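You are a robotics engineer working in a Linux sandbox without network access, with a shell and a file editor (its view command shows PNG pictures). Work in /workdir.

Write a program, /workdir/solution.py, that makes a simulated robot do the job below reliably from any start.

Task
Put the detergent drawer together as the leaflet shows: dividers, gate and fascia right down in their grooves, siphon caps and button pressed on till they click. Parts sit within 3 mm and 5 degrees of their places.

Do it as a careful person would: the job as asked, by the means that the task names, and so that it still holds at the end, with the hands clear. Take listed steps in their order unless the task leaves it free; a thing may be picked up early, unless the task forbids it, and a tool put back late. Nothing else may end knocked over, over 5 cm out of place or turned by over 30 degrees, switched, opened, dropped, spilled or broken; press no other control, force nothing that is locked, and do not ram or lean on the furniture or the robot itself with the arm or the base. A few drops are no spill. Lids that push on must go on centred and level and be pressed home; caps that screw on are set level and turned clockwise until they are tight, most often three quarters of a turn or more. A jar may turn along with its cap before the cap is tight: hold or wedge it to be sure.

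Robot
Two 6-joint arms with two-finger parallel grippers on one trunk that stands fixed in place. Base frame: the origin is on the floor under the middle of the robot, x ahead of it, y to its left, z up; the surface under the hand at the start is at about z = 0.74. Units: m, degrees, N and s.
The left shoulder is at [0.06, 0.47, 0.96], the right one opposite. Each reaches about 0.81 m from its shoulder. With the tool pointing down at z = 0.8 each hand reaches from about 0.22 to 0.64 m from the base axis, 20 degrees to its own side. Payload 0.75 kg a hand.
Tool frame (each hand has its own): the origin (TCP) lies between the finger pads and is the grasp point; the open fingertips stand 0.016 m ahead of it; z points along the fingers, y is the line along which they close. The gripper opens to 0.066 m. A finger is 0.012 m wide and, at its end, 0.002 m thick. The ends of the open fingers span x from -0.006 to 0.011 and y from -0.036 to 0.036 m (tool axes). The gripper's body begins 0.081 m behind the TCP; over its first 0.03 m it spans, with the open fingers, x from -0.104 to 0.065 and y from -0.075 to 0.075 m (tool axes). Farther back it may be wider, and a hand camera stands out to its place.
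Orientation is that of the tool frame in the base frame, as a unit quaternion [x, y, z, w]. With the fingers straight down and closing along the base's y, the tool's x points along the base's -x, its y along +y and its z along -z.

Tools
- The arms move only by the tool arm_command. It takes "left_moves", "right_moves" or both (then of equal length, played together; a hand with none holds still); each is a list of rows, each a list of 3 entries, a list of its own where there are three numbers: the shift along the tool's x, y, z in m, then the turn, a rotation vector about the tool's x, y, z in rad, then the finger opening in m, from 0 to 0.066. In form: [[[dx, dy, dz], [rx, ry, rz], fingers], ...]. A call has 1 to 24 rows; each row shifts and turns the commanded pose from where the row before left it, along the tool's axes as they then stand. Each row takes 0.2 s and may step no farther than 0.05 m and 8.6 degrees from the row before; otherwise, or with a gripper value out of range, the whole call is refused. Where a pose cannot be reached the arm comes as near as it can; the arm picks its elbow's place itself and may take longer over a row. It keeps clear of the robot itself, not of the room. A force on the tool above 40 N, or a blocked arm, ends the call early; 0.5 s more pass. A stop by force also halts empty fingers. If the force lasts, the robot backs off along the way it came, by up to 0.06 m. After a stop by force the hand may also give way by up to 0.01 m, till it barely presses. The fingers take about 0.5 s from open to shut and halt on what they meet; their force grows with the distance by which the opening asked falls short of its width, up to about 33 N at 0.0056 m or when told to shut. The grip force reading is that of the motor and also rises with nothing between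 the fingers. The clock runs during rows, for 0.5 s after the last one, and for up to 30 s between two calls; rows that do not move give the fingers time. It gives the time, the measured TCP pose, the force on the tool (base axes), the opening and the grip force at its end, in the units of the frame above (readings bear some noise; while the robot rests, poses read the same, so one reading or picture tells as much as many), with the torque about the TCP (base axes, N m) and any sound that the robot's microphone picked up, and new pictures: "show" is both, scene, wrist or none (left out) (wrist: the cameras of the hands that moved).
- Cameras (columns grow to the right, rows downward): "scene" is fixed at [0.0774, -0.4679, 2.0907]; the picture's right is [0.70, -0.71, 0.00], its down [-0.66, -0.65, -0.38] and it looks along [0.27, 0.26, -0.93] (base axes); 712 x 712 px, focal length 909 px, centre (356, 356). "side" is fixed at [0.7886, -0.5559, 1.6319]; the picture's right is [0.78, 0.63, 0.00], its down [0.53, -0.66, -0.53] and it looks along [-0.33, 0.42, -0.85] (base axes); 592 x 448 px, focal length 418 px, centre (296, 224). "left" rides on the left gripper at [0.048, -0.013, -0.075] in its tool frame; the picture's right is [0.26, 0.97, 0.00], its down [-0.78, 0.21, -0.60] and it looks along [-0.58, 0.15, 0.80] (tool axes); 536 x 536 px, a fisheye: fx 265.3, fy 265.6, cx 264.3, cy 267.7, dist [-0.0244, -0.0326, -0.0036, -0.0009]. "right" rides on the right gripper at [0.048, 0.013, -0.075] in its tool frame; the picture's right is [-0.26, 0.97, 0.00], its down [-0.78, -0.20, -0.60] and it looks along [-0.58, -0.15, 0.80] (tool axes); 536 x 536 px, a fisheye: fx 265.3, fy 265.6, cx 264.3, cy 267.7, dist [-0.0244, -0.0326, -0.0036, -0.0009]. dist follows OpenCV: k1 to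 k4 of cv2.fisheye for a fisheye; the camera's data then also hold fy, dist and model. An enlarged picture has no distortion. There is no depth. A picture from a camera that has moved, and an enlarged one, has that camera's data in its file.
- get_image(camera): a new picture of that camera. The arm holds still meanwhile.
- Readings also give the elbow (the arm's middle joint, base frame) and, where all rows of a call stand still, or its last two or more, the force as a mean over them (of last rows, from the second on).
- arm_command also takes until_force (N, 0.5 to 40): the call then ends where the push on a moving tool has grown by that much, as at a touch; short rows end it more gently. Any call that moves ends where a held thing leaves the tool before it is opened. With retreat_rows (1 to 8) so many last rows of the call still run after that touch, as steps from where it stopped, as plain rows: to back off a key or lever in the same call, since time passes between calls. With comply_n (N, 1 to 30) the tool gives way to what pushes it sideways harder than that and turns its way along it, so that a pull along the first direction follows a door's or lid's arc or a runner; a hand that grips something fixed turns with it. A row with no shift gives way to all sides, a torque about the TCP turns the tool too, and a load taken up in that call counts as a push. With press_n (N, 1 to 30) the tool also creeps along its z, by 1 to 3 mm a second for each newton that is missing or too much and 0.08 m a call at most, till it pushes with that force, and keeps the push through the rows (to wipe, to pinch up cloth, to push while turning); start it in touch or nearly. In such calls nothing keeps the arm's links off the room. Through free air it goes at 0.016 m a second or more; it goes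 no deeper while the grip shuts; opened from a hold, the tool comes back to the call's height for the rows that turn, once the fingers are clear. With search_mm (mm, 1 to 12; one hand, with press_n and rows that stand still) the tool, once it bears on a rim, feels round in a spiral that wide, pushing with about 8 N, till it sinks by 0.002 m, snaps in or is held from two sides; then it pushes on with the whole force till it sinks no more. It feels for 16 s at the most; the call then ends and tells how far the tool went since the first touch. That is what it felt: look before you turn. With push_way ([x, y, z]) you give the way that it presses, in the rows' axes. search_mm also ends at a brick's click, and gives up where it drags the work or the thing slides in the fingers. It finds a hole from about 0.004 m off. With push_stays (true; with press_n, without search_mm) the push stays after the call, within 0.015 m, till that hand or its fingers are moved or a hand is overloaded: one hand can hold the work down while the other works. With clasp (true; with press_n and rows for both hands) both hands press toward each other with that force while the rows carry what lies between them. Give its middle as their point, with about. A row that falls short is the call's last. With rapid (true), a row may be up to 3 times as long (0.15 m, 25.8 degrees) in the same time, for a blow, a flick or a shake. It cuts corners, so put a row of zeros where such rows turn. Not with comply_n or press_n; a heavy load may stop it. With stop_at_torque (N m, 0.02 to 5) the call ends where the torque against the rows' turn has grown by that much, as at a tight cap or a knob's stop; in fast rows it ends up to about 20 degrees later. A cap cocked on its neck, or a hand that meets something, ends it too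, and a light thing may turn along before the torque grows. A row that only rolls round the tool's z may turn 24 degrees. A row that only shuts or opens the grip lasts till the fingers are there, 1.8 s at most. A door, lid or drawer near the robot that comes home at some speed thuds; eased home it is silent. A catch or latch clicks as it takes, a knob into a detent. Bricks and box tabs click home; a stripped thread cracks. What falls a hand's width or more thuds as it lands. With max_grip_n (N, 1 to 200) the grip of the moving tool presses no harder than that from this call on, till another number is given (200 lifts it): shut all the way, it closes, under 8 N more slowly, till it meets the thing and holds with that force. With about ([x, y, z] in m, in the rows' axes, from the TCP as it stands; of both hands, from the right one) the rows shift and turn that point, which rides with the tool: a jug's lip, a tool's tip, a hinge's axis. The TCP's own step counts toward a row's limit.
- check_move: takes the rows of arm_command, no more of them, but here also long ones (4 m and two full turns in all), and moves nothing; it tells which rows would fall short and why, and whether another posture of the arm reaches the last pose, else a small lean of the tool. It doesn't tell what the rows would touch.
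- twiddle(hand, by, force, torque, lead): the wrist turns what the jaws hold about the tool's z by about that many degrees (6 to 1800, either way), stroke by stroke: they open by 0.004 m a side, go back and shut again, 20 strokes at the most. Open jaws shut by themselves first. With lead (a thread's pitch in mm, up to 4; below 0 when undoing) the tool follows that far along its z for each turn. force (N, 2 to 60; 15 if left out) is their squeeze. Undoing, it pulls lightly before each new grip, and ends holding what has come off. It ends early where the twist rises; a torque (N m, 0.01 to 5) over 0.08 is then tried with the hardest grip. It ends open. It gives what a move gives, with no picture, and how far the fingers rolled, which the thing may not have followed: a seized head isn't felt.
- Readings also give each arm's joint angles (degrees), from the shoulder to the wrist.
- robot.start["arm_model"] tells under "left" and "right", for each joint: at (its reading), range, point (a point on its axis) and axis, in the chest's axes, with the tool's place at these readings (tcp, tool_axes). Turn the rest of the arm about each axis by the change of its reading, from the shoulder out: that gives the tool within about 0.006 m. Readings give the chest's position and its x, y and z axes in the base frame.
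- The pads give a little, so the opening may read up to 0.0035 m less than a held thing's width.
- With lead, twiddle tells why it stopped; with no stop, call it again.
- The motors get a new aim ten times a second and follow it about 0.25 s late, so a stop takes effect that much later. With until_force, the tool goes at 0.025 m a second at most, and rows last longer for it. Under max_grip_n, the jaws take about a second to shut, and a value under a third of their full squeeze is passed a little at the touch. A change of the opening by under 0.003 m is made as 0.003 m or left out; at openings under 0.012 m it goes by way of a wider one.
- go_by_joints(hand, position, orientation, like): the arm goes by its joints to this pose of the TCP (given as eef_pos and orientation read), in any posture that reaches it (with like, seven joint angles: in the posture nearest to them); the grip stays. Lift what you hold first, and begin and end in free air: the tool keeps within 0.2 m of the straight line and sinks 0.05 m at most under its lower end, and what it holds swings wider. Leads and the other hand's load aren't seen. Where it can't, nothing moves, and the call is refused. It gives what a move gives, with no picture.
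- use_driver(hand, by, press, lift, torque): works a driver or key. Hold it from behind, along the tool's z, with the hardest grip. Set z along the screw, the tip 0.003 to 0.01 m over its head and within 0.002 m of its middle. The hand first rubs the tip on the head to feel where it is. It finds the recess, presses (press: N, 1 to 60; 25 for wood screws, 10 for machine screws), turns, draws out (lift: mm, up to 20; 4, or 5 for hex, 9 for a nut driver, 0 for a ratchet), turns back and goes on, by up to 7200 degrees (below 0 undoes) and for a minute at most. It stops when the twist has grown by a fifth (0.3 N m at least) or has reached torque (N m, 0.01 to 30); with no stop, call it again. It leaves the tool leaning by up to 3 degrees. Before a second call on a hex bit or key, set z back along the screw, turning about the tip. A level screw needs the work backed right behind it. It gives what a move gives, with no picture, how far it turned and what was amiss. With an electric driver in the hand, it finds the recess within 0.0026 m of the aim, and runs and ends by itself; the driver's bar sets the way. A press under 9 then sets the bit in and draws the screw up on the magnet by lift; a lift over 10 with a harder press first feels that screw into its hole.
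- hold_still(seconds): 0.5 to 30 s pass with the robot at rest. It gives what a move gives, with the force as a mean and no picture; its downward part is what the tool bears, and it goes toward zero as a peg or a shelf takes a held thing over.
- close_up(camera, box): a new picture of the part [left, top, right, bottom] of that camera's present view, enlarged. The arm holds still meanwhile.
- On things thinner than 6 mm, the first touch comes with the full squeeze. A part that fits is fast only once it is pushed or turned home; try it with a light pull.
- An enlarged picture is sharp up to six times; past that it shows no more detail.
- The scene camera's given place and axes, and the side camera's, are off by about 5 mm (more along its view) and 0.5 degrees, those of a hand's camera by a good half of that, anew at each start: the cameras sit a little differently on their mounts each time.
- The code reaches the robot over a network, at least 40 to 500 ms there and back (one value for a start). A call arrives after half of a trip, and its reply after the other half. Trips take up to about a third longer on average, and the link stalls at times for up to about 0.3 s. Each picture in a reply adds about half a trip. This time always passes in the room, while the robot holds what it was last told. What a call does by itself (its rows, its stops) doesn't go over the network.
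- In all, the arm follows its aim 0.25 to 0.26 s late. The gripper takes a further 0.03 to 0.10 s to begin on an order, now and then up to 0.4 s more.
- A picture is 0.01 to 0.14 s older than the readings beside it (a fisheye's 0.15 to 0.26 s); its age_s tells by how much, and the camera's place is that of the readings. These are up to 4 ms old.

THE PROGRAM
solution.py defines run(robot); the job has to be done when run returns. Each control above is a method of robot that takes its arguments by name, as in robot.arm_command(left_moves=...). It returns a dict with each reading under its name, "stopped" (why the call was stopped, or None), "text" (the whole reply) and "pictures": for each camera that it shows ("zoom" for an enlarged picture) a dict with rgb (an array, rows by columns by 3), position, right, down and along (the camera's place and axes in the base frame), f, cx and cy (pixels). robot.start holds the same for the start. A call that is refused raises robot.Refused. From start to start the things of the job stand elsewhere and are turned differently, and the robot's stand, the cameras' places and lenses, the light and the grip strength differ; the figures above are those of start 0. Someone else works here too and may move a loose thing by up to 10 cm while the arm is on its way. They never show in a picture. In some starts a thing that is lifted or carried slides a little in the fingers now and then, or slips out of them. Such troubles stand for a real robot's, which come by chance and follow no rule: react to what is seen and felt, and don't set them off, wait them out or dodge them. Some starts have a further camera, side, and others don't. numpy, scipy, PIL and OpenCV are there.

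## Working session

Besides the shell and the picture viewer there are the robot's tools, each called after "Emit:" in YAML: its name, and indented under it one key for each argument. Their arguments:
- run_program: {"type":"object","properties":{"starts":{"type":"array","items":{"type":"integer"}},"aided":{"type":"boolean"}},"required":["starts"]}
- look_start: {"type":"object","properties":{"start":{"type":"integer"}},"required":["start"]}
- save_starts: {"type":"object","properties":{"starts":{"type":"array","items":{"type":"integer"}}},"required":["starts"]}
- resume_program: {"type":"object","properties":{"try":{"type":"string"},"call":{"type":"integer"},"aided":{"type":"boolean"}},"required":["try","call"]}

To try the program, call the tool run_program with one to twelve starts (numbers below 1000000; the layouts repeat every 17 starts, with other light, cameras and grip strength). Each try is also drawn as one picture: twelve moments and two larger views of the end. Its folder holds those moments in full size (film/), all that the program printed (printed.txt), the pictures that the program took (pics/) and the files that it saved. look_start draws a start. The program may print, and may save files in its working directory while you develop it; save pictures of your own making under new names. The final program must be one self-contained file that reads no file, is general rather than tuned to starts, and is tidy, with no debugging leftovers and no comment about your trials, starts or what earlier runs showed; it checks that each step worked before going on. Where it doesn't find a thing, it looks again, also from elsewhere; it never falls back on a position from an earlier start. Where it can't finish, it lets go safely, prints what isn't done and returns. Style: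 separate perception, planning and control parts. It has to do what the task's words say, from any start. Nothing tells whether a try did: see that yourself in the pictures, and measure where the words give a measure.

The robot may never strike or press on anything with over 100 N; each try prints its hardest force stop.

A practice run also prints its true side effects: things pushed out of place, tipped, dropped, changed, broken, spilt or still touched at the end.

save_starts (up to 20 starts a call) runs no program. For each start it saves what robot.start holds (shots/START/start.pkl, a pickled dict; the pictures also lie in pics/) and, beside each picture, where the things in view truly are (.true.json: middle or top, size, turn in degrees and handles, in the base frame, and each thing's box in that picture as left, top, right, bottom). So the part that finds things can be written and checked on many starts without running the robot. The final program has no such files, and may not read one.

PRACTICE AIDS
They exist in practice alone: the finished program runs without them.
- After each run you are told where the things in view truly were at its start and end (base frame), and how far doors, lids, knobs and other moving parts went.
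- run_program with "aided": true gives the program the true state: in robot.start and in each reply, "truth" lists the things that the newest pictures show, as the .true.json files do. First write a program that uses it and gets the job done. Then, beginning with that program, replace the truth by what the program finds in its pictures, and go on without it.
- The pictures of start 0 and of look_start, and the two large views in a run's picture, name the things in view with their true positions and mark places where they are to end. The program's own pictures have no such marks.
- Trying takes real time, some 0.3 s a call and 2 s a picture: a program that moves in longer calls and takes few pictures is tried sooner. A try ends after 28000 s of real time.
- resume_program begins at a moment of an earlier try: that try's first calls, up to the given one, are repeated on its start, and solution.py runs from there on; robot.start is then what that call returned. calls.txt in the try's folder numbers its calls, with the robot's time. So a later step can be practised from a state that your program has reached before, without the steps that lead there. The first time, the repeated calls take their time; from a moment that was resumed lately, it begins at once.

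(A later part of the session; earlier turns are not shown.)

```bash
cd /workdir && cat src/47_world.py
```

```text
# ======================================================================================
# Perception: keeping track of everything
# ======================================================================================

FIRM_GRIP = (1.0, 0.5, 0.8, 1.2, 2, 1.2)


class Trouble(Exception):
    """A step did not go as planned."""


def cube(middle, half):
    return middle + np.array(box(*[(-half, half)] * 3))


class World:
    """The things on the table, as the fixed cameras and the hands' cameras show them."""

    REGION = np.array(box((0.2, 0.72), (-0.62, 0.48), (TABLE + BOARD,)))

    def __init__(self, robot):
        self.camera = FixedCamera(robot, "scene")
        self.things, self.fixtures, self.edge = [], [], None

    def named(self, name):
        return [thing for thing in self.things if thing.name == name]

    @property
    def drawer(self):
        return self.named("drawer")[0]

    @property
    def boards(self):
        return [thing for thing in self.things if thing.kind.tone == "wood"]

    def loose(self, name=None):
        """The parts, or those of one name, that are not yet in their seats."""
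        return [thing for thing in self.things if not thing.seated and thing.name not in FURNITURE and name in (None, thing.name)]

    def obstacles(self, but=()):
        return [thing for thing in self.things if not thing.held and thing not in but] + self.fixtures

    def survey(self, parts, zoom=3):
        """Finds the furniture and these loose parts from above, with the arms out of the way."""
        view = self.camera.view(self.REGION, zoom)
        chart = Chart(view)
        found = self._find_drawer(view, chart)
        find_all(FURNITURE[1:3], view, chart, found)
        if self.edge is None:
            for thing in found:
                thing.loosen(15, 0.02, 0.02, 3)
            fit([view], found, [view.frame] + [thing.frame for thing in found], reach=0.003)
            del chart
            chart = Chart(view)
            chart.strike_out(found[0])
            self.edge = chart.edge
        cloth = chart.cloth()
        if cloth:
            chart.strike_out(cloth)
        found += [thing for thing in self.things if thing.held]
        self._find_loose(view, chart, found, list(FURNITURE[3:]) + parts)
        if not self.fixtures:
            self.fixtures = [self._side_wall()] + [cloth] * bool(cloth)
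        note("survey", [(t.name, round(t.score, 2)) for t in found])  #DEV

    def _find_drawer(self, view, chart):
        """The drawer, and what is in it."""
        if not self.named("drawer"):
            found = []
            find_all(["drawer"], view, chart, found)
            if not found:
                raise Trouble("the drawer is not to be seen")
            return found
        drawer, parts = self.drawer, self.with_parts(self.drawer)[1:]
        white = chart.maps["white"]
        chart.maps["white"] = np.maximum(white, chart.maps["blue"] * any(part.name == "cover" for part in parts))
        guesses = [shifted(T, Z * (TABLE - T[2, 3])) for T in chart.guesses(drawer.kind, [], 3)]
        guesses += [T @ pose(rotation=rot(Z, 180)) for T in guesses]
        chart.maps["white"] = white
        drawer.score = best_fit(view, drawer, [drawer.pose()] + guesses, [], 0.012, parts)
        if drawer.score < 0.25:
            raise Trouble("the drawer is not to be seen")
        chart.strike_out(drawer, tones=("white", "grey"))
        for part in parts:
            chart.strike_out(part, 3)
        return [drawer] + parts

    def search_from(self, arm, parts):
        """Looks for those of these parts that are missing with a hand's camera."""
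        region = apply(arm.camera.frame.world(), box((-0.3, 0.3), (-0.3, 0.3), (0.3,)))
        view = self.look(arm, region)
        chart = Chart(view)
        for thing in self.things:
            if thing.kind.tone != "wood":
                chart.strike_out(thing)
        self._find_loose(view, chart, self.things, parts)

    def _find_loose(self, view, chart, known, names):
        """Makes the known things, and those of these names that the view shows beside them, all there is."""
        missing = [name for name in KINDS for _ in range(names.count(name) - [t.name for t in known].count(name))]
        find_all(missing, view, chart, known)
        self.things = known
        for thing in known:
            if thing.frame.parent is None:
                thing.square_up()
                if thing.name == "cap" and thing.lies():
                    thing.loosen(1, 1, 0.5, 1)
                    tell_ends(view, thing, fit([view], [thing], [thing.frame], known, 0.001))

    def _side_wall(self):
        """The table ends at a wall on the right: the hands stay near the things on that side."""
        y = min(thing.corners()[:, 1].min() for thing in self.things) / MM - 140
        return Body(solids("other", box((-100, 1000), (y - 200, y), (0, 2000))), Frame(np.eye(4)))

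    def look(self, arm, points, detail=None, sought=None, checked=None, doubted=False, aloft=False):
        """Fits the tool and the things in view to the hand's pictures of some points, and of a detail.

        A thing that is sought may have been moved, and if doubted may lie another way round;
        one that is checked may stand off its seat. Aloft, what the hand holds touches nothing else.
        """
        views = [arm.camera.view(region, arm.width) for region in (points, detail) if region is not None]
        view = views[0]
        tool, doubt = arm.frame, arm.calibration.uncertainty()
        tool.expected, tool.information = tool.T.copy(), np.linalg.inv(doubt)
        seen = [thing for thing in self.things if thing.name != "leaflet"
                and view.contains(view.project(apply(thing.pose(), thing.kind.skin)), -20).sum() > 4]
        standing = [thing for thing in seen if not thing.held]
        movable = [thing for thing in seen if not thing.seated or thing is checked]
        for thing in self.things:
            thing.score = 0.0
        if not standing:
            return view
        distance = min(norm(thing.middle() - view.frame.world()[:3, 3]) for thing in standing)
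        shift, turn = np.sqrt(np.diag(doubt).reshape(2, 3).max(1))
        reach = 3 * np.hypot(shift, turn * distance)
        if reach > 0.006:
            search(view, standing, [tool], seen, reach, np.degrees(2.5 * turn))
        if sought in standing:
            sought.loosen(15, 0.05, 0.1, 8) if sought.name in FURNITURE else sought.loosen(15, 3, 1, 8)
            search(view, [t for t in self.with_parts(sought) if t in seen], [sought.frame], seen, 0.02, 12)
            if doubted and sought.name not in FURNITURE:
                sought.square_up()
                best_fit(view, sought, [sought.pose()] + rivals(sought, self.boards), seen, 0.003)
        for thing in standing:
            if thing.name == "drawer" or thing.name == "long divider" and thing is sought:
                self._try_lengthwise(view, thing, seen)
        if checked in seen:
            self._try_heights(view, checked, seen)
        if sought and arm.holds in seen:
            self._find_in_hand(views[-1], arm.holds, seen)
            if aloft:
                self._find_slide(views[-1], arm.holds, seen)
        for thing in movable:
            self._loosen(thing, tool, thing is sought or thing is checked)
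        outcome = fit(views, seen, [tool] + [thing.frame for thing in movable], (), 0.003, 0.0008)
        for thing in seen:
            thing.score = outcome.score(thing)
        if max(thing.score for thing in standing) > 0.3:
            arm.calibration.learn(tool.T, outcome.covariance[:6, :6])
        show(views, outcome, arm, seen)  #DEV
        for thing in seen:
            if thing.name == "cap" and thing.lies():
                tell_ends(views[-1], thing, outcome)
        return view

    def with_parts(self, thing):
        return [other for other in self.things if thing.frame in other.frame.chain()]

    def _try_lengthwise(self, view, thing, others):
        """A long thing's long edges fit wherever it is along its length: tries it at several places."""
        bodies = [part for part in self.with_parts(thing) if part in others]
        T, tried = thing.frame.T, []
        for shift in sorted(np.arange(-15, 16, 3), key=abs):
            thing.frame.T = T @ pose(shift * MM * X)
            thing.loosen(2, 0.05, 0.1, 0.5)
            outcome = fit([view], bodies, [thing.frame], others, 0.002, 0.002)
            merit = sum(map(outcome.merit, bodies))
            tried.append((merit - 0.1 * abs(shift), thing.frame.T) if shift else (merit + 2, T))
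        thing.frame.T = max(tried, key=lambda rival: rival[0])[1]
        if gap(T, thing.frame.T)[0] > 0.001: note("lengthwise", thing.name, difference(T, thing.frame.T)[0] / MM, np.array([m for m, _ in tried]).round())  #DEV

    def _try_heights(self, view, thing, others):
        """A part may have stuck on its way down."""
        T, tried = thing.frame.T, []
        for height in (0, 5, 10, 16, 22, 30):
            thing.frame.T = shifted(T, height * MM * Z)
            self._loosen(thing, None, True)
            outcome = fit([view], [thing], [thing.frame], others, 0.002, 0.002)
            tried.append((outcome.merit(thing) - 3 - 0.1 * height, thing.frame.T) if height else (outcome.merit(thing), T))
        thing.frame.T = max(tried, key=lambda rival: rival[0])[1]
        if thing.frame.T is not T: note("heights", np.array([m for m, _ in tried]))  #DEV

    @staticmethod
    def _find_in_hand(view, thing, others):
        """A held thing may have slid or turned between the pads."""
        T, pads = thing.frame.T, thing.frame.parent.T @ pose(PADS)
        thing.loosen_about(pads, FIRM_GRIP)
        outcome = fit([view], [thing], [thing.frame], others, 0.002, 0.001)
        best = (outcome.merit(thing) + 2 + 0.05 * outcome.amount(thing), T)
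        thing.frame.T = T
        thing.loosen_about(pads, (3, 0.5, 2, 1.5, 6, 1.5))
        for angle, across, along in itertools.product((0, -4, 4, -9, 9), (0, -4, 4), (0, 4)):
            thing.frame.T = turned(shifted(T, np.array([across, 0, along]) * MM), rot(Y, angle), PADS)
            merit = fit([view], [thing], [thing.frame], others, 0.002, 0.001).merit(thing)
            best = max(best, (merit, thing.frame.T), key=lambda rival: rival[0])
        thing.frame.T = best[1]
        note("  in hand", difference(T @ inverse(T) @ pose(PADS), best[1] @ inverse(T) @ pose(PADS)) / MM_DEG)  #DEV

    @staticmethod
    def _find_slide(view, thing, others):
        """A plate that has slid down looks like one that is off centre; but the pads keep it centred."""
        T, tool = thing.frame.T, thing.frame.parent.T
        square, down, tried = thing.between_pads(T), unit(-tool[2, :3] * (1, 0, 1)), []
        for slide in (0, 4):
            thing.frame.T = shifted(square, slide * MM * down)
            thing.loosen_about(tool @ pose(PADS, np.c_[np.cross(Y, down), Y, down]), (1, 0.15, 4, 0.7, 2, 0.7))
            tried.append((fit([view], [thing], [thing.frame], others, 0.002, 0.0008).merit(thing) - slide / 4, thing.frame.T))
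        slid = max(tried, key=lambda rival: rival[0])[1]
        thing.frame.T = slid if norm(apply(slid @ inverse(square), PADS) - PADS) > 0.002 else T
        if thing.frame.T is not T: note("slid in hand", (apply(slid @ inverse(square), PADS) - PADS) / MM)  #DEV

    @staticmethod
    def _loosen(thing, tool, unsure):
        if thing.held:
            thing.loosen_about(tool.T @ pose(PADS), FIRM_GRIP)
        elif thing.kind.tone == "wood":
            thing.loosen(0.5, 0.05, 0.1, 0.2)
        elif thing.name == "drawer":
            thing.loosen(5 if unsure else 2, 0.05, 0.1, 3 if unsure else 1)
        elif thing.seated:
            thing.loosen(*((2, 1, 4, 2) if thing.name == "cover" else (0.35, 1, 5, 0.7)))
        else:
            thing.loosen(5 if unsure else 1.5, 2, 0.7, 4 if unsure else 2)
```

```bash
cd /workdir && cat src/70_job.py
```

```text
# ======================================================================================
# Control: the job
# ======================================================================================

CLEARLY_SEEN = 0.28
HEDGES = ((0, 0), (0, 0), (-2.5, 0), (2.5, 0), (0, 1.8), (0, -1.8), (-4.5, 0), (4.5, 0))


class Job:
    def __init__(self, robot):
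        self.robot, self.world = robot, World(robot)
        self.arms = [Arm(robot, "left"), Arm(robot, "right")]
        self.steps, self.upset = leaflet_steps(), False

    # ---- getting about ----

    def go(self, arm, goal):
        """Takes one tool to a pose, with the other one out of the way."""
        for other in self.arms:
            if other is not arm and goal is not arm.rest:
                self.park(other)
        relief, arm.bound_for = Relief(self.world.obstacles()), goal
        goal = shifted(goal, Z * np.clip(relief.rise(goal[None], arm.opening, 4)[0] + 0.006, 0, 0.1))
        arm.trim = np.zeros(6)
        arm.follow(plan_way(arm, goal, relief))

    def park(self, arm):
        if gap(arm.tool(), arm.rest)[0] > 0.04:
            self.go(arm, arm.rest)

    def find_mount(self, arm):
        views, widths = [], []
        for opening in (0.02, 0.045):
            arm.grip(opening)
            views.append(arm.camera.view(apply(arm.tool(), box((-0.02, 0.02), (-0.035, 0.035), (0, 0.02))), arm.width))
            widths.append(arm.width)
        arm.camera.find_mount(views, widths)

    def see(self, arm, points, thing, **options):
        """Looks, and makes sure that a thing is there."""
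        self.world.look(arm, points, **options)
        if thing.score < CLEARLY_SEEN and "sought" not in options:
            self.world.look(arm, points, sought=thing, **options)
        if thing.score < CLEARLY_SEEN:
            raise Trouble("the %s is not where it was" % thing.name)

    # ---- taking and letting go ----

    def inspect(self, plan):
        """Has a close look at what is to be taken."""
        arm, thing = plan.arm, plan.thing
        arm.grip(WIDEST)
        self.go(arm, shifted(thing.pose() @ plan.grip, 0.07 * Z))
        self.see(arm, cube(apply(thing.pose(), plan.grip[:3, 3]), 0.07), thing, sought=thing, doubted=True)
        if thing.name == "cap" and thing.lies():
            self.see_ends(arm, thing)
        thing.square_up()

    def see_ends(self, arm, cap):
        """Looks at a lying cap from beyond either end till it is clear which one is open."""
        for tool in plan_end_views(arm, cap):
            if cap.certainty < 0.7:
                self.go(arm, tool)
                self.world.look(arm, cube(cap.middle(), 0.06), cap.corners(), sought=cap)

    def take(self, plan):
        """Shuts the fingers on a thing, unless a last look shows that it lies otherwise; tells whether it did."""
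        arm, thing, world = plan.arm, plan.thing, self.world
        note("take", thing.name, arm.side, round(plan.quality, 2), "lean", lean(thing.pose() @ plan.grip).round(), plan.grip[:3, 3] / MM, plan.width, plan.room)  #DEV

        def grip(height=0.0):
            return shifted(thing.pose() @ plan.grip, height * Z)

        def look(**options):
            self.see(arm, cube(apply(grip(), FINGERTIP), 0.035), thing, **options)

        if (np.array(gap(arm.tool(), grip(0.07))) > (0.015, 5)).any():
            self.go(arm, grip(0.07))
        arm.grip(plan.width + plan.room)
        arm.line(grip(0.028))
        expected = grip()
        look(sought=thing, doubted=thing.score < 0.45 or thing.name == "button")
        if (np.array(gap(expected, grip())) > (0.02, 15)).any() or Relief(world.obstacles()).hand_rise(grip()[None], 0) > 0:
            note("lies otherwise", gap(expected, grip()))  #DEV
            arm.line(shifted(expected, 0.07 * Z))
            return False
        clear = max(thing.corners()[:, 2].max() - apply(grip(), FINGERTIP)[2], 0.004) + 0.004
        arm.aim(grip(min(clear, 0.018)), -Z, FINGERTIP, 0.8)
        look()
        if not self.lower_fingers(arm, grip()):
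            raise Trouble("the fingers do not get to the %s" % thing.name)
        arm.grip(0)
        note("gripped", difference(arm.tool() @ pose(FINGERTIP), grip() @ pose(FINGERTIP))[:3] / MM, arm.width)  #DEV
        if not arm.has(plan.width):
            arm.grip(plan.width + plan.room)
            raise Trouble("the fingers missed the %s" % thing.name)
        thing.grip, thing.may_seat, arm.holds, arm.held_width = plan.grip, plan.seats, thing, plan.width
        thing.attach(arm.frame, thing.between_pads(inverse(arm.tool()) @ thing.pose()))
        return True

    @staticmethod
    def lower_fingers(arm, goal):
        """Brings the open fingers down to a pose, or onto the floor just above it; tells whether they got there."""
        trim, height, short = arm.trim, 0.0, 0.0
        for tries in range(8):
            miss = arm.aim(shifted(goal, height * Z), -Z, FINGERTIP, 0.6)
            if np.abs(miss @ goal[:3, :3]).max() < (1.1 + tries / 6) * MM or norm(miss) > 0.005 and norm(arm.force()) > 18:
                break
            if short > 0.0015 and -miss[2] > 0.75 * short:
                arm.trim, height, short = trim, height - miss[2], 0.0
                note("floor", height / MM)  #DEV
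                if height > 0.0045:
                    return False
            else:
                short = -miss[2]
        return norm(miss) < 0.004

    def pick_up(self, plan):
        arm, thing = plan.arm, plan.thing
        if not self.take(plan):
            return False
        arm.line(shifted(arm.tool(), 0.04 * Z), 0.04)
        self.world.look(arm, cube(thing.middle(), 0.06), thing.corners(), sought=thing, aloft=True)
        if not arm.has(plan.width):
            raise Trouble("the %s slipped from the fingers" % thing.name)
        return True

    def let_go(self, arm, parent=None):
        """Opens the fingers and lifts them off; what they held is then fixed to the parent frame."""
        thing = arm.holds
        T = thing.pose() if parent is None else inverse(parent.world()) @ thing.pose()
        thing.attach(parent, T)
        thing.grip, arm.holds = None, None
        arm.grip(arm.held_width + ROOM_TO_LEAVE)
        arm.line(shifted(arm.tool(), 0.035 * Z))

    # ---- the three kinds of move ----

    def slide(self, plan):
        """Slides the drawer along the table."""
        arm, drawer = plan.arm, plan.thing
        note("slide to", plan.goal[:2, 3], heading(plan.goal[:3, 0]), len(plan.way))  #DEV
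        if not self.take(plan):
            return
        start = drawer.pose()
        tools = [shifted(T, 0.0015 * Z) @ inverse(drawer.frame.T) for T in [start] + plan.way[1:]]
        arm.follow([arm.calibration.joints_for(between(a, b, share)) for a, b in zip(tools, tools[1:]) for share in (1 / 3, 2 / 3, 1)])
        self.let_go(arm)
        drawer.frame.T = flat_pose(*drawer.pose()[:2, 3], TABLE, heading(drawer.pose()[:3, 0]))
        arm.grip(WIDEST)
        self.see(arm, drawer.corners(), drawer, sought=drawer)
        note("slid to", drawer.pose()[:2, 3], heading(drawer.pose()[:3, 0]))  #DEV

    def set_down(self, plan):
        """Puts the held part on the table, to take it anew."""
        arm, thing, world = plan.arm, plan.thing, self.world
        note("set down at", plan.goal[:3, 3], plan.goal[2, :3])  #DEV

        def tool(height):
            return shifted(plan.goal, height * Z) @ inverse(thing.frame.T)

        self.go(arm, tool(0.03))
        world.look(arm, cube(thing.middle() - 0.03 * Z, 0.1), thing.corners(), sought=thing, aloft=True)
        arm.aim(tool(0.006), -Z, FINGERTIP, 0.9)
        arm.aim(tool(-0.001), -Z, FINGERTIP, 0.0, back=0.009)
        self.let_go(arm)
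        thing.frame.T = come_to_rest(thing.kind, turned(thing.pose(), level(thing.pose()), thing.middle()), world.boards)
        arm.grip(WIDEST)
        self.see(arm, cube(thing.middle(), 0.1), thing, sought=thing, doubted=True)
        thing.square_up()

    def insert(self, step, plan):
        """Starts the held part in its guide, slides it down as far as the fingers have room, and lets go."""
        arm, thing, drawer = plan.arm, plan.thing, self.world.drawer
        entry = Entry(step, plan, drawer)

        def look(**options):
            self.see(arm, entry.region(), drawer, detail=entry.detail(), **options)
            note("rel", (entry.feet_from(entry.goal) - step.entry * Z).ravel() / MM, round(entry.off_line(), 1))  #DEV
            if not arm.has(arm.held_width):
                raise Trouble("the %s slipped from the fingers" % thing.name)

        step.goal = entry.goal
        for each in self.arms:
            each.heard_click = False
        self.go(arm, entry.tool_aloft())
        checkpoint(self, "hover", plan=plan)  #DEV
        for hedge in HEDGES:
            look(sought=drawer, aloft=True)
            entry.hedge(*hedge)
            self.line_up(arm, entry, look)
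            if self.enter(arm, entry, look) and self.descend(arm, entry, look):
                break
            arm.line(shifted(arm.tool(), (max(entry.depth(), 0) + 0.02) * Z), 0.03)
            arm.line(entry.tool_aloft())
        else:
            step.failures += 1
            thing.may_seat = step.failures % 2 == 1 and thing.name != "cap"
            raise Trouble("the %s does not enter its guide" % step.name)
        self.let_go(arm, drawer.frame)
        thing.frame.T, thing.seated, step.thing = step.goal, True, thing
        checkpoint(self, "released", plan=plan)  #DEV

    @staticmethod
    def line_up(arm, entry, look):
        """Comes at the guide anew till the part stands just before it, and in line with it."""
        pivot = apply(entry.thing.frame.T, entry.feet.mean(0))
        arm.aim(entry.tool_before(0.009), entry.way(), pivot, 0.9)
        look()
        for tries in range(14):
            arm.aim(entry.tool_before(0.003 / -entry.approach.way[2]), entry.way(), pivot, 0.45)
            if entry.off_line() < 1 + tries / 14:
                look()
                if entry.off_line() < 1.15 + tries / 14:
                    return

    @staticmethod
    def enter(arm, entry, look):
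        """Goes on into the mouth of the guide; tells whether the part is in it."""
        arm.advance(entry.way() * (entry.feet_from(entry.mouth)[0, 2] + entry.approach.depth) / -entry.approach.way[2])
        look(sought=entry.drawer)
        for least in (-0.001, 0.0025, 0.0035):
            if entry.depth() < 0.0015 and entry.depths().max() > least and not entry.tips_over():
                arm.advance(-0.003 * Z)
                look()
        return entry.depth() > 0.0015 and entry.in_guide()

    def descend(self, arm, entry, look):
        """Slides the part down as far as the fingers have room; tells whether it may be let go."""
        step, around = entry.step, Relief(self.world.obstacles())
        rise = max(around.rise(entry.tool_for(entry.goal)[None], arm.held_width + room, 2)[0] for room in (0, ROOM_TO_LEAVE))
        rise = np.clip(rise, step.rests_at + 0.0005, step.release)
        note("down", rise)  #DEV
        if step.clicks:
            arm.advance(Z * min(rise + entry.depth() - step.entry, 0))
            look()  #DEV
            return True
        arm.line(entry.tool_for(shifted(entry.goal, rise * Z)), 0.02)
        look(sought=entry.drawer)
        return entry.depth() > min(0.012, 0.3 * step.entry) and entry.in_guide()

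    # ---- making sure ----

    def off_seat(self, arm, thing, seat):
        """Looks at a part in the drawer; tells how far it is from its seat: sideways and at its highest corner."""
        drawer, thing.frame.T = self.world.drawer, seat
        self.see(arm, cube(thing.middle(), 0.06), drawer, sought=drawer, checked=thing)
        moves = apply(thing.frame.T, thing.kind.corners) - apply(seat, thing.kind.corners)
        note("off seat", thing.name, round(thing.score, 2), moves.mean(0) / MM, moves[:, 2].max() / MM)  #DEV
        return norm(moves.mean(0)[:2]), moves[:, 2].max()

    def clicked(self):
        return any(arm.heard_click for arm in self.arms)

    def press(self, step):
        """Pushes a part down onto its seat with the shut fingertips."""
        world, thing = self.world, step.thing

        def top():
            return apply(thing.pose(), thing.kind.top)

        def over(height):
            return shifted(tool, top() + height * Z - apply(tool, FINGERTIP))

        arm, tool = plan_press(self.arms, thing, Relief(world.obstacles()))
        self.go(arm, over(0.035))
        arm.grip(0)
        self.off_seat(arm, thing, step.goal)
        arm.aim(over(0.012), -Z, FINGERTIP, 0.8)
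        self.see(arm, cube(top(), 0.05), world.drawer)
        for tries in range(6):
            arm.aim(over(0.004), -Z, FINGERTIP, 0.6)
            if norm((apply(arm.tool(), FINGERTIP) - top())[:2]) < (1.3 + tries / 3) * MM:
                break
        before = apply(arm.tool(), FINGERTIP)  #DEV
        for force in (9, 16, 23, 30) if step.clicks else (6,):
            arm.press(force, 2)
            note("pressed", force, lean(tool).round(), (apply(arm.tool(), FINGERTIP) - before) / MM, arm.force())  #DEV
            if self.clicked():
                break
        arm.advance(0.05 * Z, 0.05)
        arm.anchor()
        arm.line(over(0.035))
        return arm

    def secure(self, arm, step):
        """Checks the part that was put in, and presses it home if it needs that.

        Seen from above, a plate's height is known only roughly; in doubt it is pressed.
        """
        arm = arm or self.press(step)
        for limit in (0.002, *[max(0.002, 0.16 * step.entry)] * 2):
            aside, above = self.off_seat(arm, step.thing, step.goal)
            if self.clicked() if step.clicks else step.thing.score > 0.2 and aside < 0.002 and above < limit:
                step.thing.frame.T, step.done = step.goal, True
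                return
            arm = self.press(step)
        raise Trouble("the %s is not right down" % step.name)

    def look_in_seat(self, step):
        """A part that was lost over its guide may have dropped into it."""
        world, thing = self.world, Thing(step.name, step.goal)
        thing.attach(world.drawer.frame, step.goal)
        thing.seated = True
        others = [t for t in world.things if t.seated or t.name != step.name or norm(t.middle() - thing.middle()) > 0.03]
        arm, tool = plan_press(self.arms, thing, Relief(world.obstacles()))
        arm.grip(WIDEST)
        self.go(arm, shifted(tool, 0.04 * Z))
        before, world.things = world.things, others + [thing]
        try:
            if self.off_seat(arm, thing, step.goal)[0] < 0.002 and thing.score > 0.35:
                step.thing = thing
        finally:
            if not step.thing:
                world.things = before
        step.goal = step.thing and step.goal

    # ---- the whole ----

    def do(self, step):
        """Gets a step's part into the drawer, sliding that or setting the part down on the way if need be."""
        done = []
        while len(done) < 10:
            what, plan = plan_next(self.world, self.arms, self.steps, step, done)
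            done.append(what)
            if what == "slide":
                self.inspect(plan)
                self.slide(plan)
                continue
            if not plan.arm.holds:
                self.inspect(plan)
                aim = step if what == "seat" else None
                plan = plan_again(self.world, plan, aim)
                plan = plan and self.pick_up(plan) and plan_again(self.world, plan, aim)
            if plan and what != "seat":
                self.set_down(plan)
            elif plan:
                self.insert(step, plan)
                self.secure(plan.arm, step)
                checkpoint(self, "done " + step.name)  #DEV
                return
        raise Trouble("the %s does not get to its place" % step.name)

    def make_sure_of(self, name):
        """Sees to it that a loose part of this name is known; looks again, more closely and from elsewhere."""
        world, parts = self.world, [step.name for step in self.steps]

        if not world.loose(name):
            self.start_afresh(zoom=5)
        for arm, tool in plan_search(world, self.arms) if not world.loose(name) else ():
            arm.grip(WIDEST)
            self.go(arm, tool)
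            world.search_from(arm, parts)
            if world.loose(name):
                break
        if not world.loose(name):
            raise Trouble("the %s is nowhere to be seen" % name)

    def prepare(self):
        for arm in self.arms:
            arm.anchor()
            self.find_mount(arm)
            self.park(arm)
        self.world.survey([step.name for step in self.steps])

    def free_hand(self, arm):
        """After a mishap: lifts a hand clear; it keeps a part that it still holds."""
        if not arm.anchored:
            arm.anchor()
        thing = arm.holds
        if thing and (thing.name == "drawer" or not arm.has(arm.held_width)):
            self.let_go(arm)
        elif not thing and arm.width > arm.opening + 0.0007:
            arm.grip(arm.width + ROOM_TO_LEAVE)
        if apply(arm.tool(), FINGERTIP)[2] < TABLE + 0.12:
            arm.line(shifted(arm.tool(), 0.06 * Z), 0.04)
        self.park(arm)

    def start_afresh(self, zoom=3):
        for arm in sorted(self.arms, key=lambda arm: -gap(arm.tool(), arm.rest)[0]):
            self.free_hand(arm)
        self.world.survey([step.name for step in self.steps], zoom)

    def put_away(self):
        """Sets down whatever part is in a hand."""
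        for arm in self.arms:
            if arm.holds:
                plan = plan_putting_away(self.world, arm)
                self.set_down(plan)

    def persist(self, action, tries):
        """Tries an action till it goes through, starting afresh after each mishap; tells whether it did."""
        for attempt in range(tries):
            try:
                if self.upset:
                    self.start_afresh(zoom=3 + attempt // 2 % 2)
                self.upset = False
                action()
                return True
            except Exception as trouble:
                if not isinstance(trouble, Trouble): note(__import__("traceback").format_exc())  #DEV
                note("TROUBLE", trouble)  #DEV
                print(trouble)
                self.upset = True
                for arm in self.arms:
                    arm.snags += [arm.bound_for] * (arm.bound_for is not arm.rest)
                    arm.bound_for = arm.rest
                checkpoint(self, "trouble")  #DEV
        return False

    def carry_out(self, step):
        if step.goal is not None and not step.thing and not any(arm.holds for arm in self.arms):
            self.look_in_seat(step)
        if step.thing:
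            self.secure(None, step)
        else:
            self.make_sure_of(step.name)
            self.do(step)

    def run(self):
        self.persist(self.prepare, 3)
        checkpoint(self, "surveyed")  #DEV
        self.carry_on()

    def carry_on(self):
        for step in self.steps:
            if not step.done and not self.persist(lambda: self.carry_out(step), 5):  #DEV
                break
        self.persist(self.put_away, 3)
        self.persist(self.start_afresh, 2)
        missing = [step.name for step in self.steps if not step.done]
        print("Not done: " + ", ".join(missing) if missing else "The drawer is put together.")
```

```bash
cd /workdir && cat src/60_arm.py src/05_dev.py src/00_head.py; sed -n 1,376p src/45_survey.py | sed -n 1,130p
```

```text
# ======================================================================================
# Control: one arm
# ======================================================================================

class Arm:
    """Moves one tool to true poses, through its calibration and against its joints' friction."""

    def __init__(self, robot, side):
        self.robot, self.side = robot, side
        start, model = robot.start, robot.start["arm_model"][side]
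        self.kinematics = Kinematics(model, np.array(start["chest position"]))
        reading = pose(start[side + "_eef_pos"], Rotation.from_matrix(np.transpose(model["tool_axes"])).as_matrix())
        self.q = self.kinematics.solve(reading)
        self.calibration = Calibration(self.kinematics, self.q)
        self.frame = Frame(reading)
        self.camera = HandCamera(robot, side, self.frame, reading)
        self.command, self.anchored, self.reply = reading, False, start
        self.opening = self.width = min(start[side + "_width"], WIDEST)
        self.holds, self.held_width, self.heard_click, self.trim = None, 0.0, False, np.zeros(6)
        inward = rot(Z, -92 if side == "left" else 92)
        self.rest = pose(self.kinematics.shoulder + inward @ (0.25, 0, 0.11), inward @ DOWN)
        self.bound_for, self.snags = self.rest, []

    def tool(self):
        return self.frame.T

    def force(self):
        return np.array(self.reply.get(self.side + "_mean force", self.reply[self.side + "_wrist_force"]))

    def take_reading(self, reading):
        self.q = self.kinematics.solve(reading)
        self.calibration.move_to(self.q)
        self.frame.T = self.calibration.true_pose(self.q)

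    def reading_for(self, T):
        return self.kinematics.forward(self.calibration.joints_for(T))

    def _read(self, reply):
        self.reply, self.width = reply, reply[self.side + "_width"]
        self.heard_click |= any(line.startswith("heard") and ("snap" in line or "click" in line)
                                for line in reply["text"].splitlines())
        if "heard" in reply["text"]: note("SOUND", [l for l in reply["text"].splitlines() if "heard" in l])  #DEV
        R = Rotation.from_quat(reply[self.side + "_orientation"]).as_matrix()
        self.take_reading(pose(reply[self.side + "_eef_pos"], R))

    def _call(self, rows, **options):
        """Plays rows, and raises Trouble unless they ran to their end."""
        self._read(self.robot.arm_command(**{self.side + "_moves": rows}, **options))
        if self.reply["stopped"] or "out of reach" in self.reply["text"]:
            note("STOPPED", self.side, self.reply["stopped"], self.force(), [l for l in self.reply["text"].splitlines() if "reach" in l])  #DEV
            self.command, self.anchored = self.kinematics.forward(self.q), False
            raise Trouble("the %s arm was stopped: %s" % (self.side, self.reply["stopped"] or "out of reach"))

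    def has(self, width):
        """Whether the shut fingers hold something about that wide."""
        return max(0.0007, width - 0.0045) < self.width < width + 0.003

    def send(self, commands, **options):
        """Takes the commanded pose through these poses, one a row as far as their steps allow."""
        rows, ends = [], [self.command]
        for goal in commands:
            start = ends[-1]
            distance, angle = gap(start, goal)
            count = int(max(distance / 0.048, angle / 8.3)) + 1
            for k in range(count):
                end = between(start, goal, (k + 1) / count)
                step = np.round(difference(ends[-1], end), 4)
                rows.append([step[:3].tolist(), step[3:].tolist(), self.opening])
                ends.append(nudged(ends[-1], step))
        for first in range(0, len(rows), 24):
            self.command = ends[min(first + 24, len(rows))]
            self._call(rows[first:first + 24], **options)

    def grip(self, opening):
        self.opening = float(np.clip(opening, 0, WIDEST))
        self.send([self.command] * 2)

    def softness(self, q):
        """For each joint: how far it sags from its command, and how far friction makes it trail."""
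        T, points, _ = self.kinematics.links(q)
        lever = norm((0.6 * points[3] + 0.4 * T[:3, 3] - points[0])[:2])
        return (np.radians([0, 2.5 * lever - 0.2, 0.5, 0, 0.05, 0]),
                np.radians([0.12, 1.3 * lever + 0.08, 0.4, 0.15, 0.15, 0.05]))

    def anchor(self):
        """Gives the arm its present pose as an absolute command, from which rows can be counted."""
        T = self.kinematics.forward(self.q - self.softness(self.q)[0])
        self._read(self.robot.go_by_joints(hand=self.side, position=T[:3, 3].tolist(),
                                           orientation=Rotation.from_matrix(T[:3, :3]).as_quat().tolist(),
                                           like=self.reply[self.side + "_joint angles"]))
        self.command, self.anchored = T, True

    def can_follow(self, path):
        return self.kinematics.slack(np.array(path), 9).min() >= min(1.5, self.kinematics.slack(self.q, 9) - 1)

    def follow(self, path, ease=True):
        """Goes through joint postures, one a row, and then eases the strain on the joints."""
        path = np.array(path)
        if not self.can_follow(path):
            raise Trouble("the %s arm cannot go that way" % self.side)
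        ways = np.clip(np.diff(np.vstack([self.q, path]), axis=0) * len(path) / np.radians(0.06), -1, 1)
        strained = [(self.q, 0.7 * ways[0]), *zip(path, ways)]
        if ease:
            strained += [strained[-1]] * 2 + [(path[-1], 0)]
        commands = []
        for q, way in strained:
            sag, drag = self.softness(q)
            commands.append(self.kinematics.forward(q - sag + way * drag))
        self.send(commands)

    def line(self, goal, speed=0.06, ease=True):
        """Takes the tool along a straight line, at about this speed."""
        start = self.tool()
        distance, angle = gap(start, goal)
        count = int(max(distance, np.radians(angle) * 0.25) / (0.2 * speed)) + 1
        path = [self.calibration.joints_for(between(start, goal, (k + 1) / count)) for k in range(count)]
        self.follow(path, ease)

    def aim(self, goal, way, point, gain, back=0.012):
        """Backs off, comes onto the goal along a way, and trims the next try by the miss of a point of the tool."""
        target = turned(shifted(goal, self.trim[:3]), exp_rot(self.trim[3:]), apply(goal, point) + self.trim[:3])
        distances = np.r_[back, np.linspace(back, 0, int(back / 0.003) + 1)]
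        self.follow([self.calibration.joints_for(shifted(target, -d * way)) for d in distances], ease=False)
        miss = np.r_[apply(goal, point) - apply(self.tool(), point), log_rot(goal[:3, :3] @ self.tool()[:3, :3].T)]
        note("  aim", miss / MM_DEG, self.force())  #DEV
        self.trim = np.clip(self.trim + gain * miss, -6 * MM_DEG * (1, 1, 1, 0.3, 0.3, 0.3), 6 * MM_DEG * (1, 1, 1, 0.3, 0.3, 0.3))
        return miss[:3]

    def advance(self, shift, speed=0.01, **options):
        """Goes on by a shift, leaving the strain in the joints as it is."""
        shift = self.reading_for(shifted(self.tool(), shift))[:3, 3] - self.reading_for(self.tool())[:3, 3]
        count = int(norm(shift) / (0.2 * speed)) + 1
        self.send([shifted(self.command, shift * (k + 1) / count) for k in range(count)], **options)

    def press(self, force, seconds):
        """Pushes straight down with this force."""
        way = self.reading_for(shifted(self.tool(), -0.01 * Z))[:3, 3] - self.reading_for(self.tool())[:3, 3]
        self.anchored = False
        self.send([self.command] * int(seconds / 0.2), press_n=force,
                  push_way=unit(way @ self.command[:3, :3]).tolist())
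import pickle as _pickle, time as _time  #DEV
np.set_printoptions(precision=2, suppress=True, linewidth=200)  #DEV
_dev = dict(n=0, calls=0, f=None, on=False, t=0)  #DEV
def note(*words):  #DEV
    if _dev['on']:  #DEV
        _dev['f'] = _dev['f'] or open('notes.txt', 'w')  #DEV
        print('[%d %ds]' % (_dev['calls'], _dev['t']), *words, file=_dev['f'], flush=True)  #DEV
def show(views, outcome, arm, seen):  #DEV
    if not _dev['on']: return  #DEV
    _dev['n'] += 1  #DEV
    for view, tag in zip(views, ('', 'd', 'e')):  #DEV
        k = 1.5 if view.size[0] < 800 else 1  #DEV
        im = cv2.resize(np.clip(view.rgb[:, :, ::-1], 0, 255).astype(np.uint8), None, fx=k, fy=k, interpolation=cv2.INTER_CUBIC)  #DEV
        for g in outcome.groups:  #DEV
            for p, q in zip(view.project(apply(g.body.frame.world(), g.points)), g.support(1.2 * g.pitch)) if g.view is view else ():  #DEV
                cv2.circle(im, tuple(int(v) for v in ((p + 0.5) * k - 0.5) * 16), 18, (0, 200, 0) if q > 0.4 else (0, 0, 255), -1, cv2.LINE_AA, 4)  #DEV
        cv2.putText(im, '%d c%d' % (_dev['n'], _dev['calls']), (5, 25), 0, 0.9, (255, 0, 255), 2)  #DEV
        cv2.imwrite('look%03d%s.jpg' % (_dev['n'], tag), im)  #DEV
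    _pickle.dump(dict(call=_dev['calls'], things=[(t.name, t.pose(), t.held, t.seated) for t in seen], camera=view.frame.world(), tool=arm and arm.tool(), width=arm and arm.width, f=view.f, centre=view.centre), open('look%03d.pkl' % _dev['n'], 'wb'))  #DEV
    note('look', _dev['n'], arm and difference(arm.frame.expected, arm.frame.T) / MM_DEG, ' '.join('%s:%.2f' % (t.name[:5], t.score) for t in seen if outcome.amount(t) > 8))  #DEV
class Log:  #DEV
    def __init__(s, robot):  #DEV
        s.r = robot; s.start = robot.start; s.Refused = robot.Refused; s.f = open('log.pkl', 'wb'); _dev['on'] = True  #DEV
        s.dump('start', {}, robot.start)  #DEV
    def dump(s, name, kw, r):  #DEV
        d = dict(r); d['pictures'] = {k: {a: b for a, b in v.items() if a != 'rgb'} for k, v in r.get('pictures', {}).items()}  #DEV
        _pickle.dump((name, kw, d, _time.time()), s.f); s.f.flush(); _dev['t'] = r.get('time', _dev['t'])  #DEV
    def __getattr__(s, name):  #DEV
        def f(**kw):  #DEV
            r = getattr(s.r, name)(**kw); _dev['calls'] += 1; s.dump(name, kw, r)  #DEV
            return r  #DEV
        return f  #DEV
def checkpoint(job, label='', **extra):  #DEV
    if not _dev['on']: return  #DEV
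    class P(_pickle.Pickler):  #DEV
        def persistent_id(s, o):  #DEV
            if isinstance(o, Log): return ('robot', 0)  #DEV
            if isinstance(o, type) and globals().get(o.__name__) is o and o.__module__ == Log.__module__: return ('class', o.__name__)  #DEV
            if isinstance(o, Kind): return ('kind', [k for k, v in KINDS.items() if v is o][0])  #DEV
            if isinstance(o, list):  #DEV
                for k, v in KINDS.items():  #DEV
                    if v.solids is o: return ('solids', k)  #DEV
    with open('state%03d.pkl' % _dev['calls'], 'wb') as f: P(f, 2).dump((job, extra, _dev['calls'], _dev['n']))  #DEV
    note('checkpoint', label)  #DEV
def restore(robot, path):  #DEV
    class U(_pickle.Unpickler):  #DEV
        def persistent_load(s, p):  #DEV
            return robot if p[0] == 'robot' else globals()[p[1]] if p[0] == 'class' else KINDS[p[1]] if p[0] == 'kind' else KINDS[p[1]].solids  #DEV
    job, extra, _dev['calls'], _dev['n'] = U(open(path, 'rb')).load()  #DEV
    return job, extra  #DEV
"""Puts the detergent drawer together as its leaflet shows."""

import itertools

import cv2
import numpy as np
from numpy.linalg import norm
from scipy import ndimage, stats
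from scipy.spatial import ConvexHull
from scipy.spatial.transform import Rotation
# ======================================================================================
# Perception: finding the things on the table
# ======================================================================================

class Thing(Body):
    """One of the things of the job, and where it is believed to be."""

    def __init__(self, name, T):
        self.name, self.kind = name, KINDS[name]
        super().__init__(self.kind.solids, Frame(T))
        self.seated, self.grip, self.may_seat, self.certainty, self.score = False, None, True, 0.0, 0.0

    @property
    def held(self):
        return self.grip is not None

    def between_pads(self, T):
        """A pose in the tool's frame, made square and centred as the shut pads make it."""
        T = turned(T, exp_rot(np.cross(T[:3, :3] @ self.grip[:3, 1], Y)), PADS)
        return shifted(T, -Y * apply(T @ self.grip, PADS)[1])

    def pose(self):
        return self.frame.world()

    def middle(self):
        return apply(self.pose(), self.kind.centre)

    def corners(self):
        return apply(self.pose(), self.kind.corners)

    def attach(self, parent, T):
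        self.frame.parent, self.frame.T = parent, T.copy()

    def loosen(self, shift, tilt, lift, turn):
        """Lets fits move it about its middle: mm sideways, degrees of tilt, mm up, degrees round z."""
        self.loosen_about(pose(self.middle()), (shift, shift, lift, tilt, tilt, turn))

    def loosen_about(self, pivot, spread):
        """Lets fits move it, by so many mm and degrees, along and about the axes of a pose."""
        self.frame.expect(np.ones(6))
        R, arm = pivot[:3, :3].T @ self.pose()[:3, :3], apply(inverse(self.pose()), pivot[:3, 3])
        at_pivot = np.block([[R, R @ np.cross(np.eye(3), arm).T], [np.zeros((3, 3)), R]])
        self.frame.information = at_pivot.T @ np.diag((np.array(spread) * MM_DEG) ** -2.0) @ at_pivot

    def lies(self):
        return self.frame.parent is None and abs(self.pose()[2, 2]) < 0.8

    def square_up(self):
        """A round thing that lies is rolled, in the mind only, till its y is level."""
        if self.kind.turns > 4 and self.lies():
            self.frame.T = self.frame.T @ pose(rotation=rot(Z, heading(self.pose()[2, :2])))


def ground(boards, points):
    """Height of the table, or of a board on it, under each point."""
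    height = np.full(len(points), TABLE)
    for board in boards:
        local = apply(inverse(board.pose()), points)
        height[(np.abs(local[:, :2]) < board.solids[0].corners.max(0)[:2]).all(1)] = TABLE + BOARD
    return height


def come_to_rest(kind, T, boards, bias=0.0):
    """T set down on the table and the boards; it tips if its middle, moved by a bias, is over a board's edge."""
    points, middle = apply(T, kind.skin), apply(T, kind.centre) + bias
    floor = ground(boards, points)
    if floor.min() < floor.max():
        sunk = np.c_[points[:, :2] - middle[:2], floor - points[:, 2]]
        planes = ConvexHull(sunk, qhull_options="QJ").equations
        planes = planes[planes[:, 2] > 0.8]
        if len(planes):
            normal = planes[np.argmin(-planes[:, 3] / planes[:, 2]), :3]
            T = turned(T, exp_rot(np.cross(Z, normal)), middle)
            points = apply(T, kind.skin)
    return shifted(T, Z * (ground(boards, points) - points[:, 2]).max())


class Chart:
    """A view laid flat on the table, with a map of where it shows each tone."""

    LOW, HIGH, CELL = np.array([0.1, -0.75]), np.array([0.95, 0.65]), 0.001
    WOOD = np.float32([1, 0.83, 0.64])

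    def __init__(self, view):
        self.eye = view.frame.world()[:3, 3]
        x, y = np.meshgrid(*(np.arange(a, b, self.CELL) for a, b in zip(self.LOW, self.HIGH)), copy=False)
        pixels, self.seen = np.empty(x.shape + (2,), np.float32), np.empty(x.shape, bool)
        for row in range(len(x)):
            points = np.c_[x[row], y[row], np.full_like(x[row], TABLE + BOARD)]
            pixels[row] = view.project(points)
            self.seen[row] = view.contains(pixels[row]) & (apply(inverse(view.frame.world()), points)[:, 2] > 0.02)
        r, g, b = np.moveaxis(self._balanced(view.sample(pixels) + 6, self.seen & (x > 0.3)), -1, 0)
        warm = self.seen & (b < 0.8 * r) & (g < 0.95 * r) & (b > 0.4 * r)
        wood = self.WOOD[2]
        blue, green = ramp(b / r, 1.2, 1.45), ramp(g / np.maximum(r, b), 1.06, 1.2)
        pale = ramp(b / r / wood, 1.1, 1.25) * (1 - blue) * (1 - green)
        table = self._table(warm & (pale < 0.5), x, y)
        light = np.log(g / np.median(g[table]))
        self.light = light
        maps = {"blue": blue, "green": green, "orange": ramp(r / g, 1.35, 1.65) * ramp(r / b * wood, 1.7, 2.1),
                "white": pale * ramp(light, -0.6, 0.1), "grey": pale * (1 - ramp(light, 0.5, 0.8)),
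                "yellow": ramp(g / b * wood, 1.4, 1.7) * ramp(g / r, 0.7, 0.75)}
        for tone, values in maps.items():
            values *= table if tone in ("white", "grey") else self.seen
        self.maps = maps

    def _balanced(self, colours, region):
        """Takes out the camera's colour cast, by the table's colour."""
        shares = colours[region][::20] / colours[region][::20, :1]
        shares = shares[(shares[:, 1] < 1) & (shares[:, 2] < 0.93 * shares[:, 1])]
        return colours * (np.clip(self.WOOD / np.median(shares, 0), 0.78, 1.25) if len(shares) else 1)

    def _table(self, wooden, x, y):
        """The cells of the table top; notes the line x = edge[0] + edge[1] * y of its near edge."""
        wooden = cv2.morphologyEx(wooden.astype(np.uint8), cv2.MORPH_OPEN, np.ones((15, 15), np.uint8))
        outlines = cv2.findContours(wooden, cv2.RETR_EXTERNAL, cv2.CHAIN_APPROX_SIMPLE)[0]
        self.edge = np.array([self.LOW[0], 0.0])
        if not outlines:
            return self.seen
        outline = max(outlines, key=cv2.contourArea)
        table = cv2.drawContours(np.zeros(wooden.shape, np.uint8), [outline], 0, 1, -1)
        rows = np.flatnonzero(table.any(1))[::10]
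        line = stats.siegelslopes(x[rows, table[rows].argmax(1)], y[rows, 0])
        if abs(line.slope) < 0.1:
            self.edge = np.array([line.intercept, line.slope])
        cv2.fillConvexPoly(table, cv2.convexHull(outline), 1)
        return (table > 0) & self.seen & (x > self.edge[0] + self.edge[1] * y + 0.004)

    def cells(self, points):
        """Where points show on the chart, as column and row."""
```

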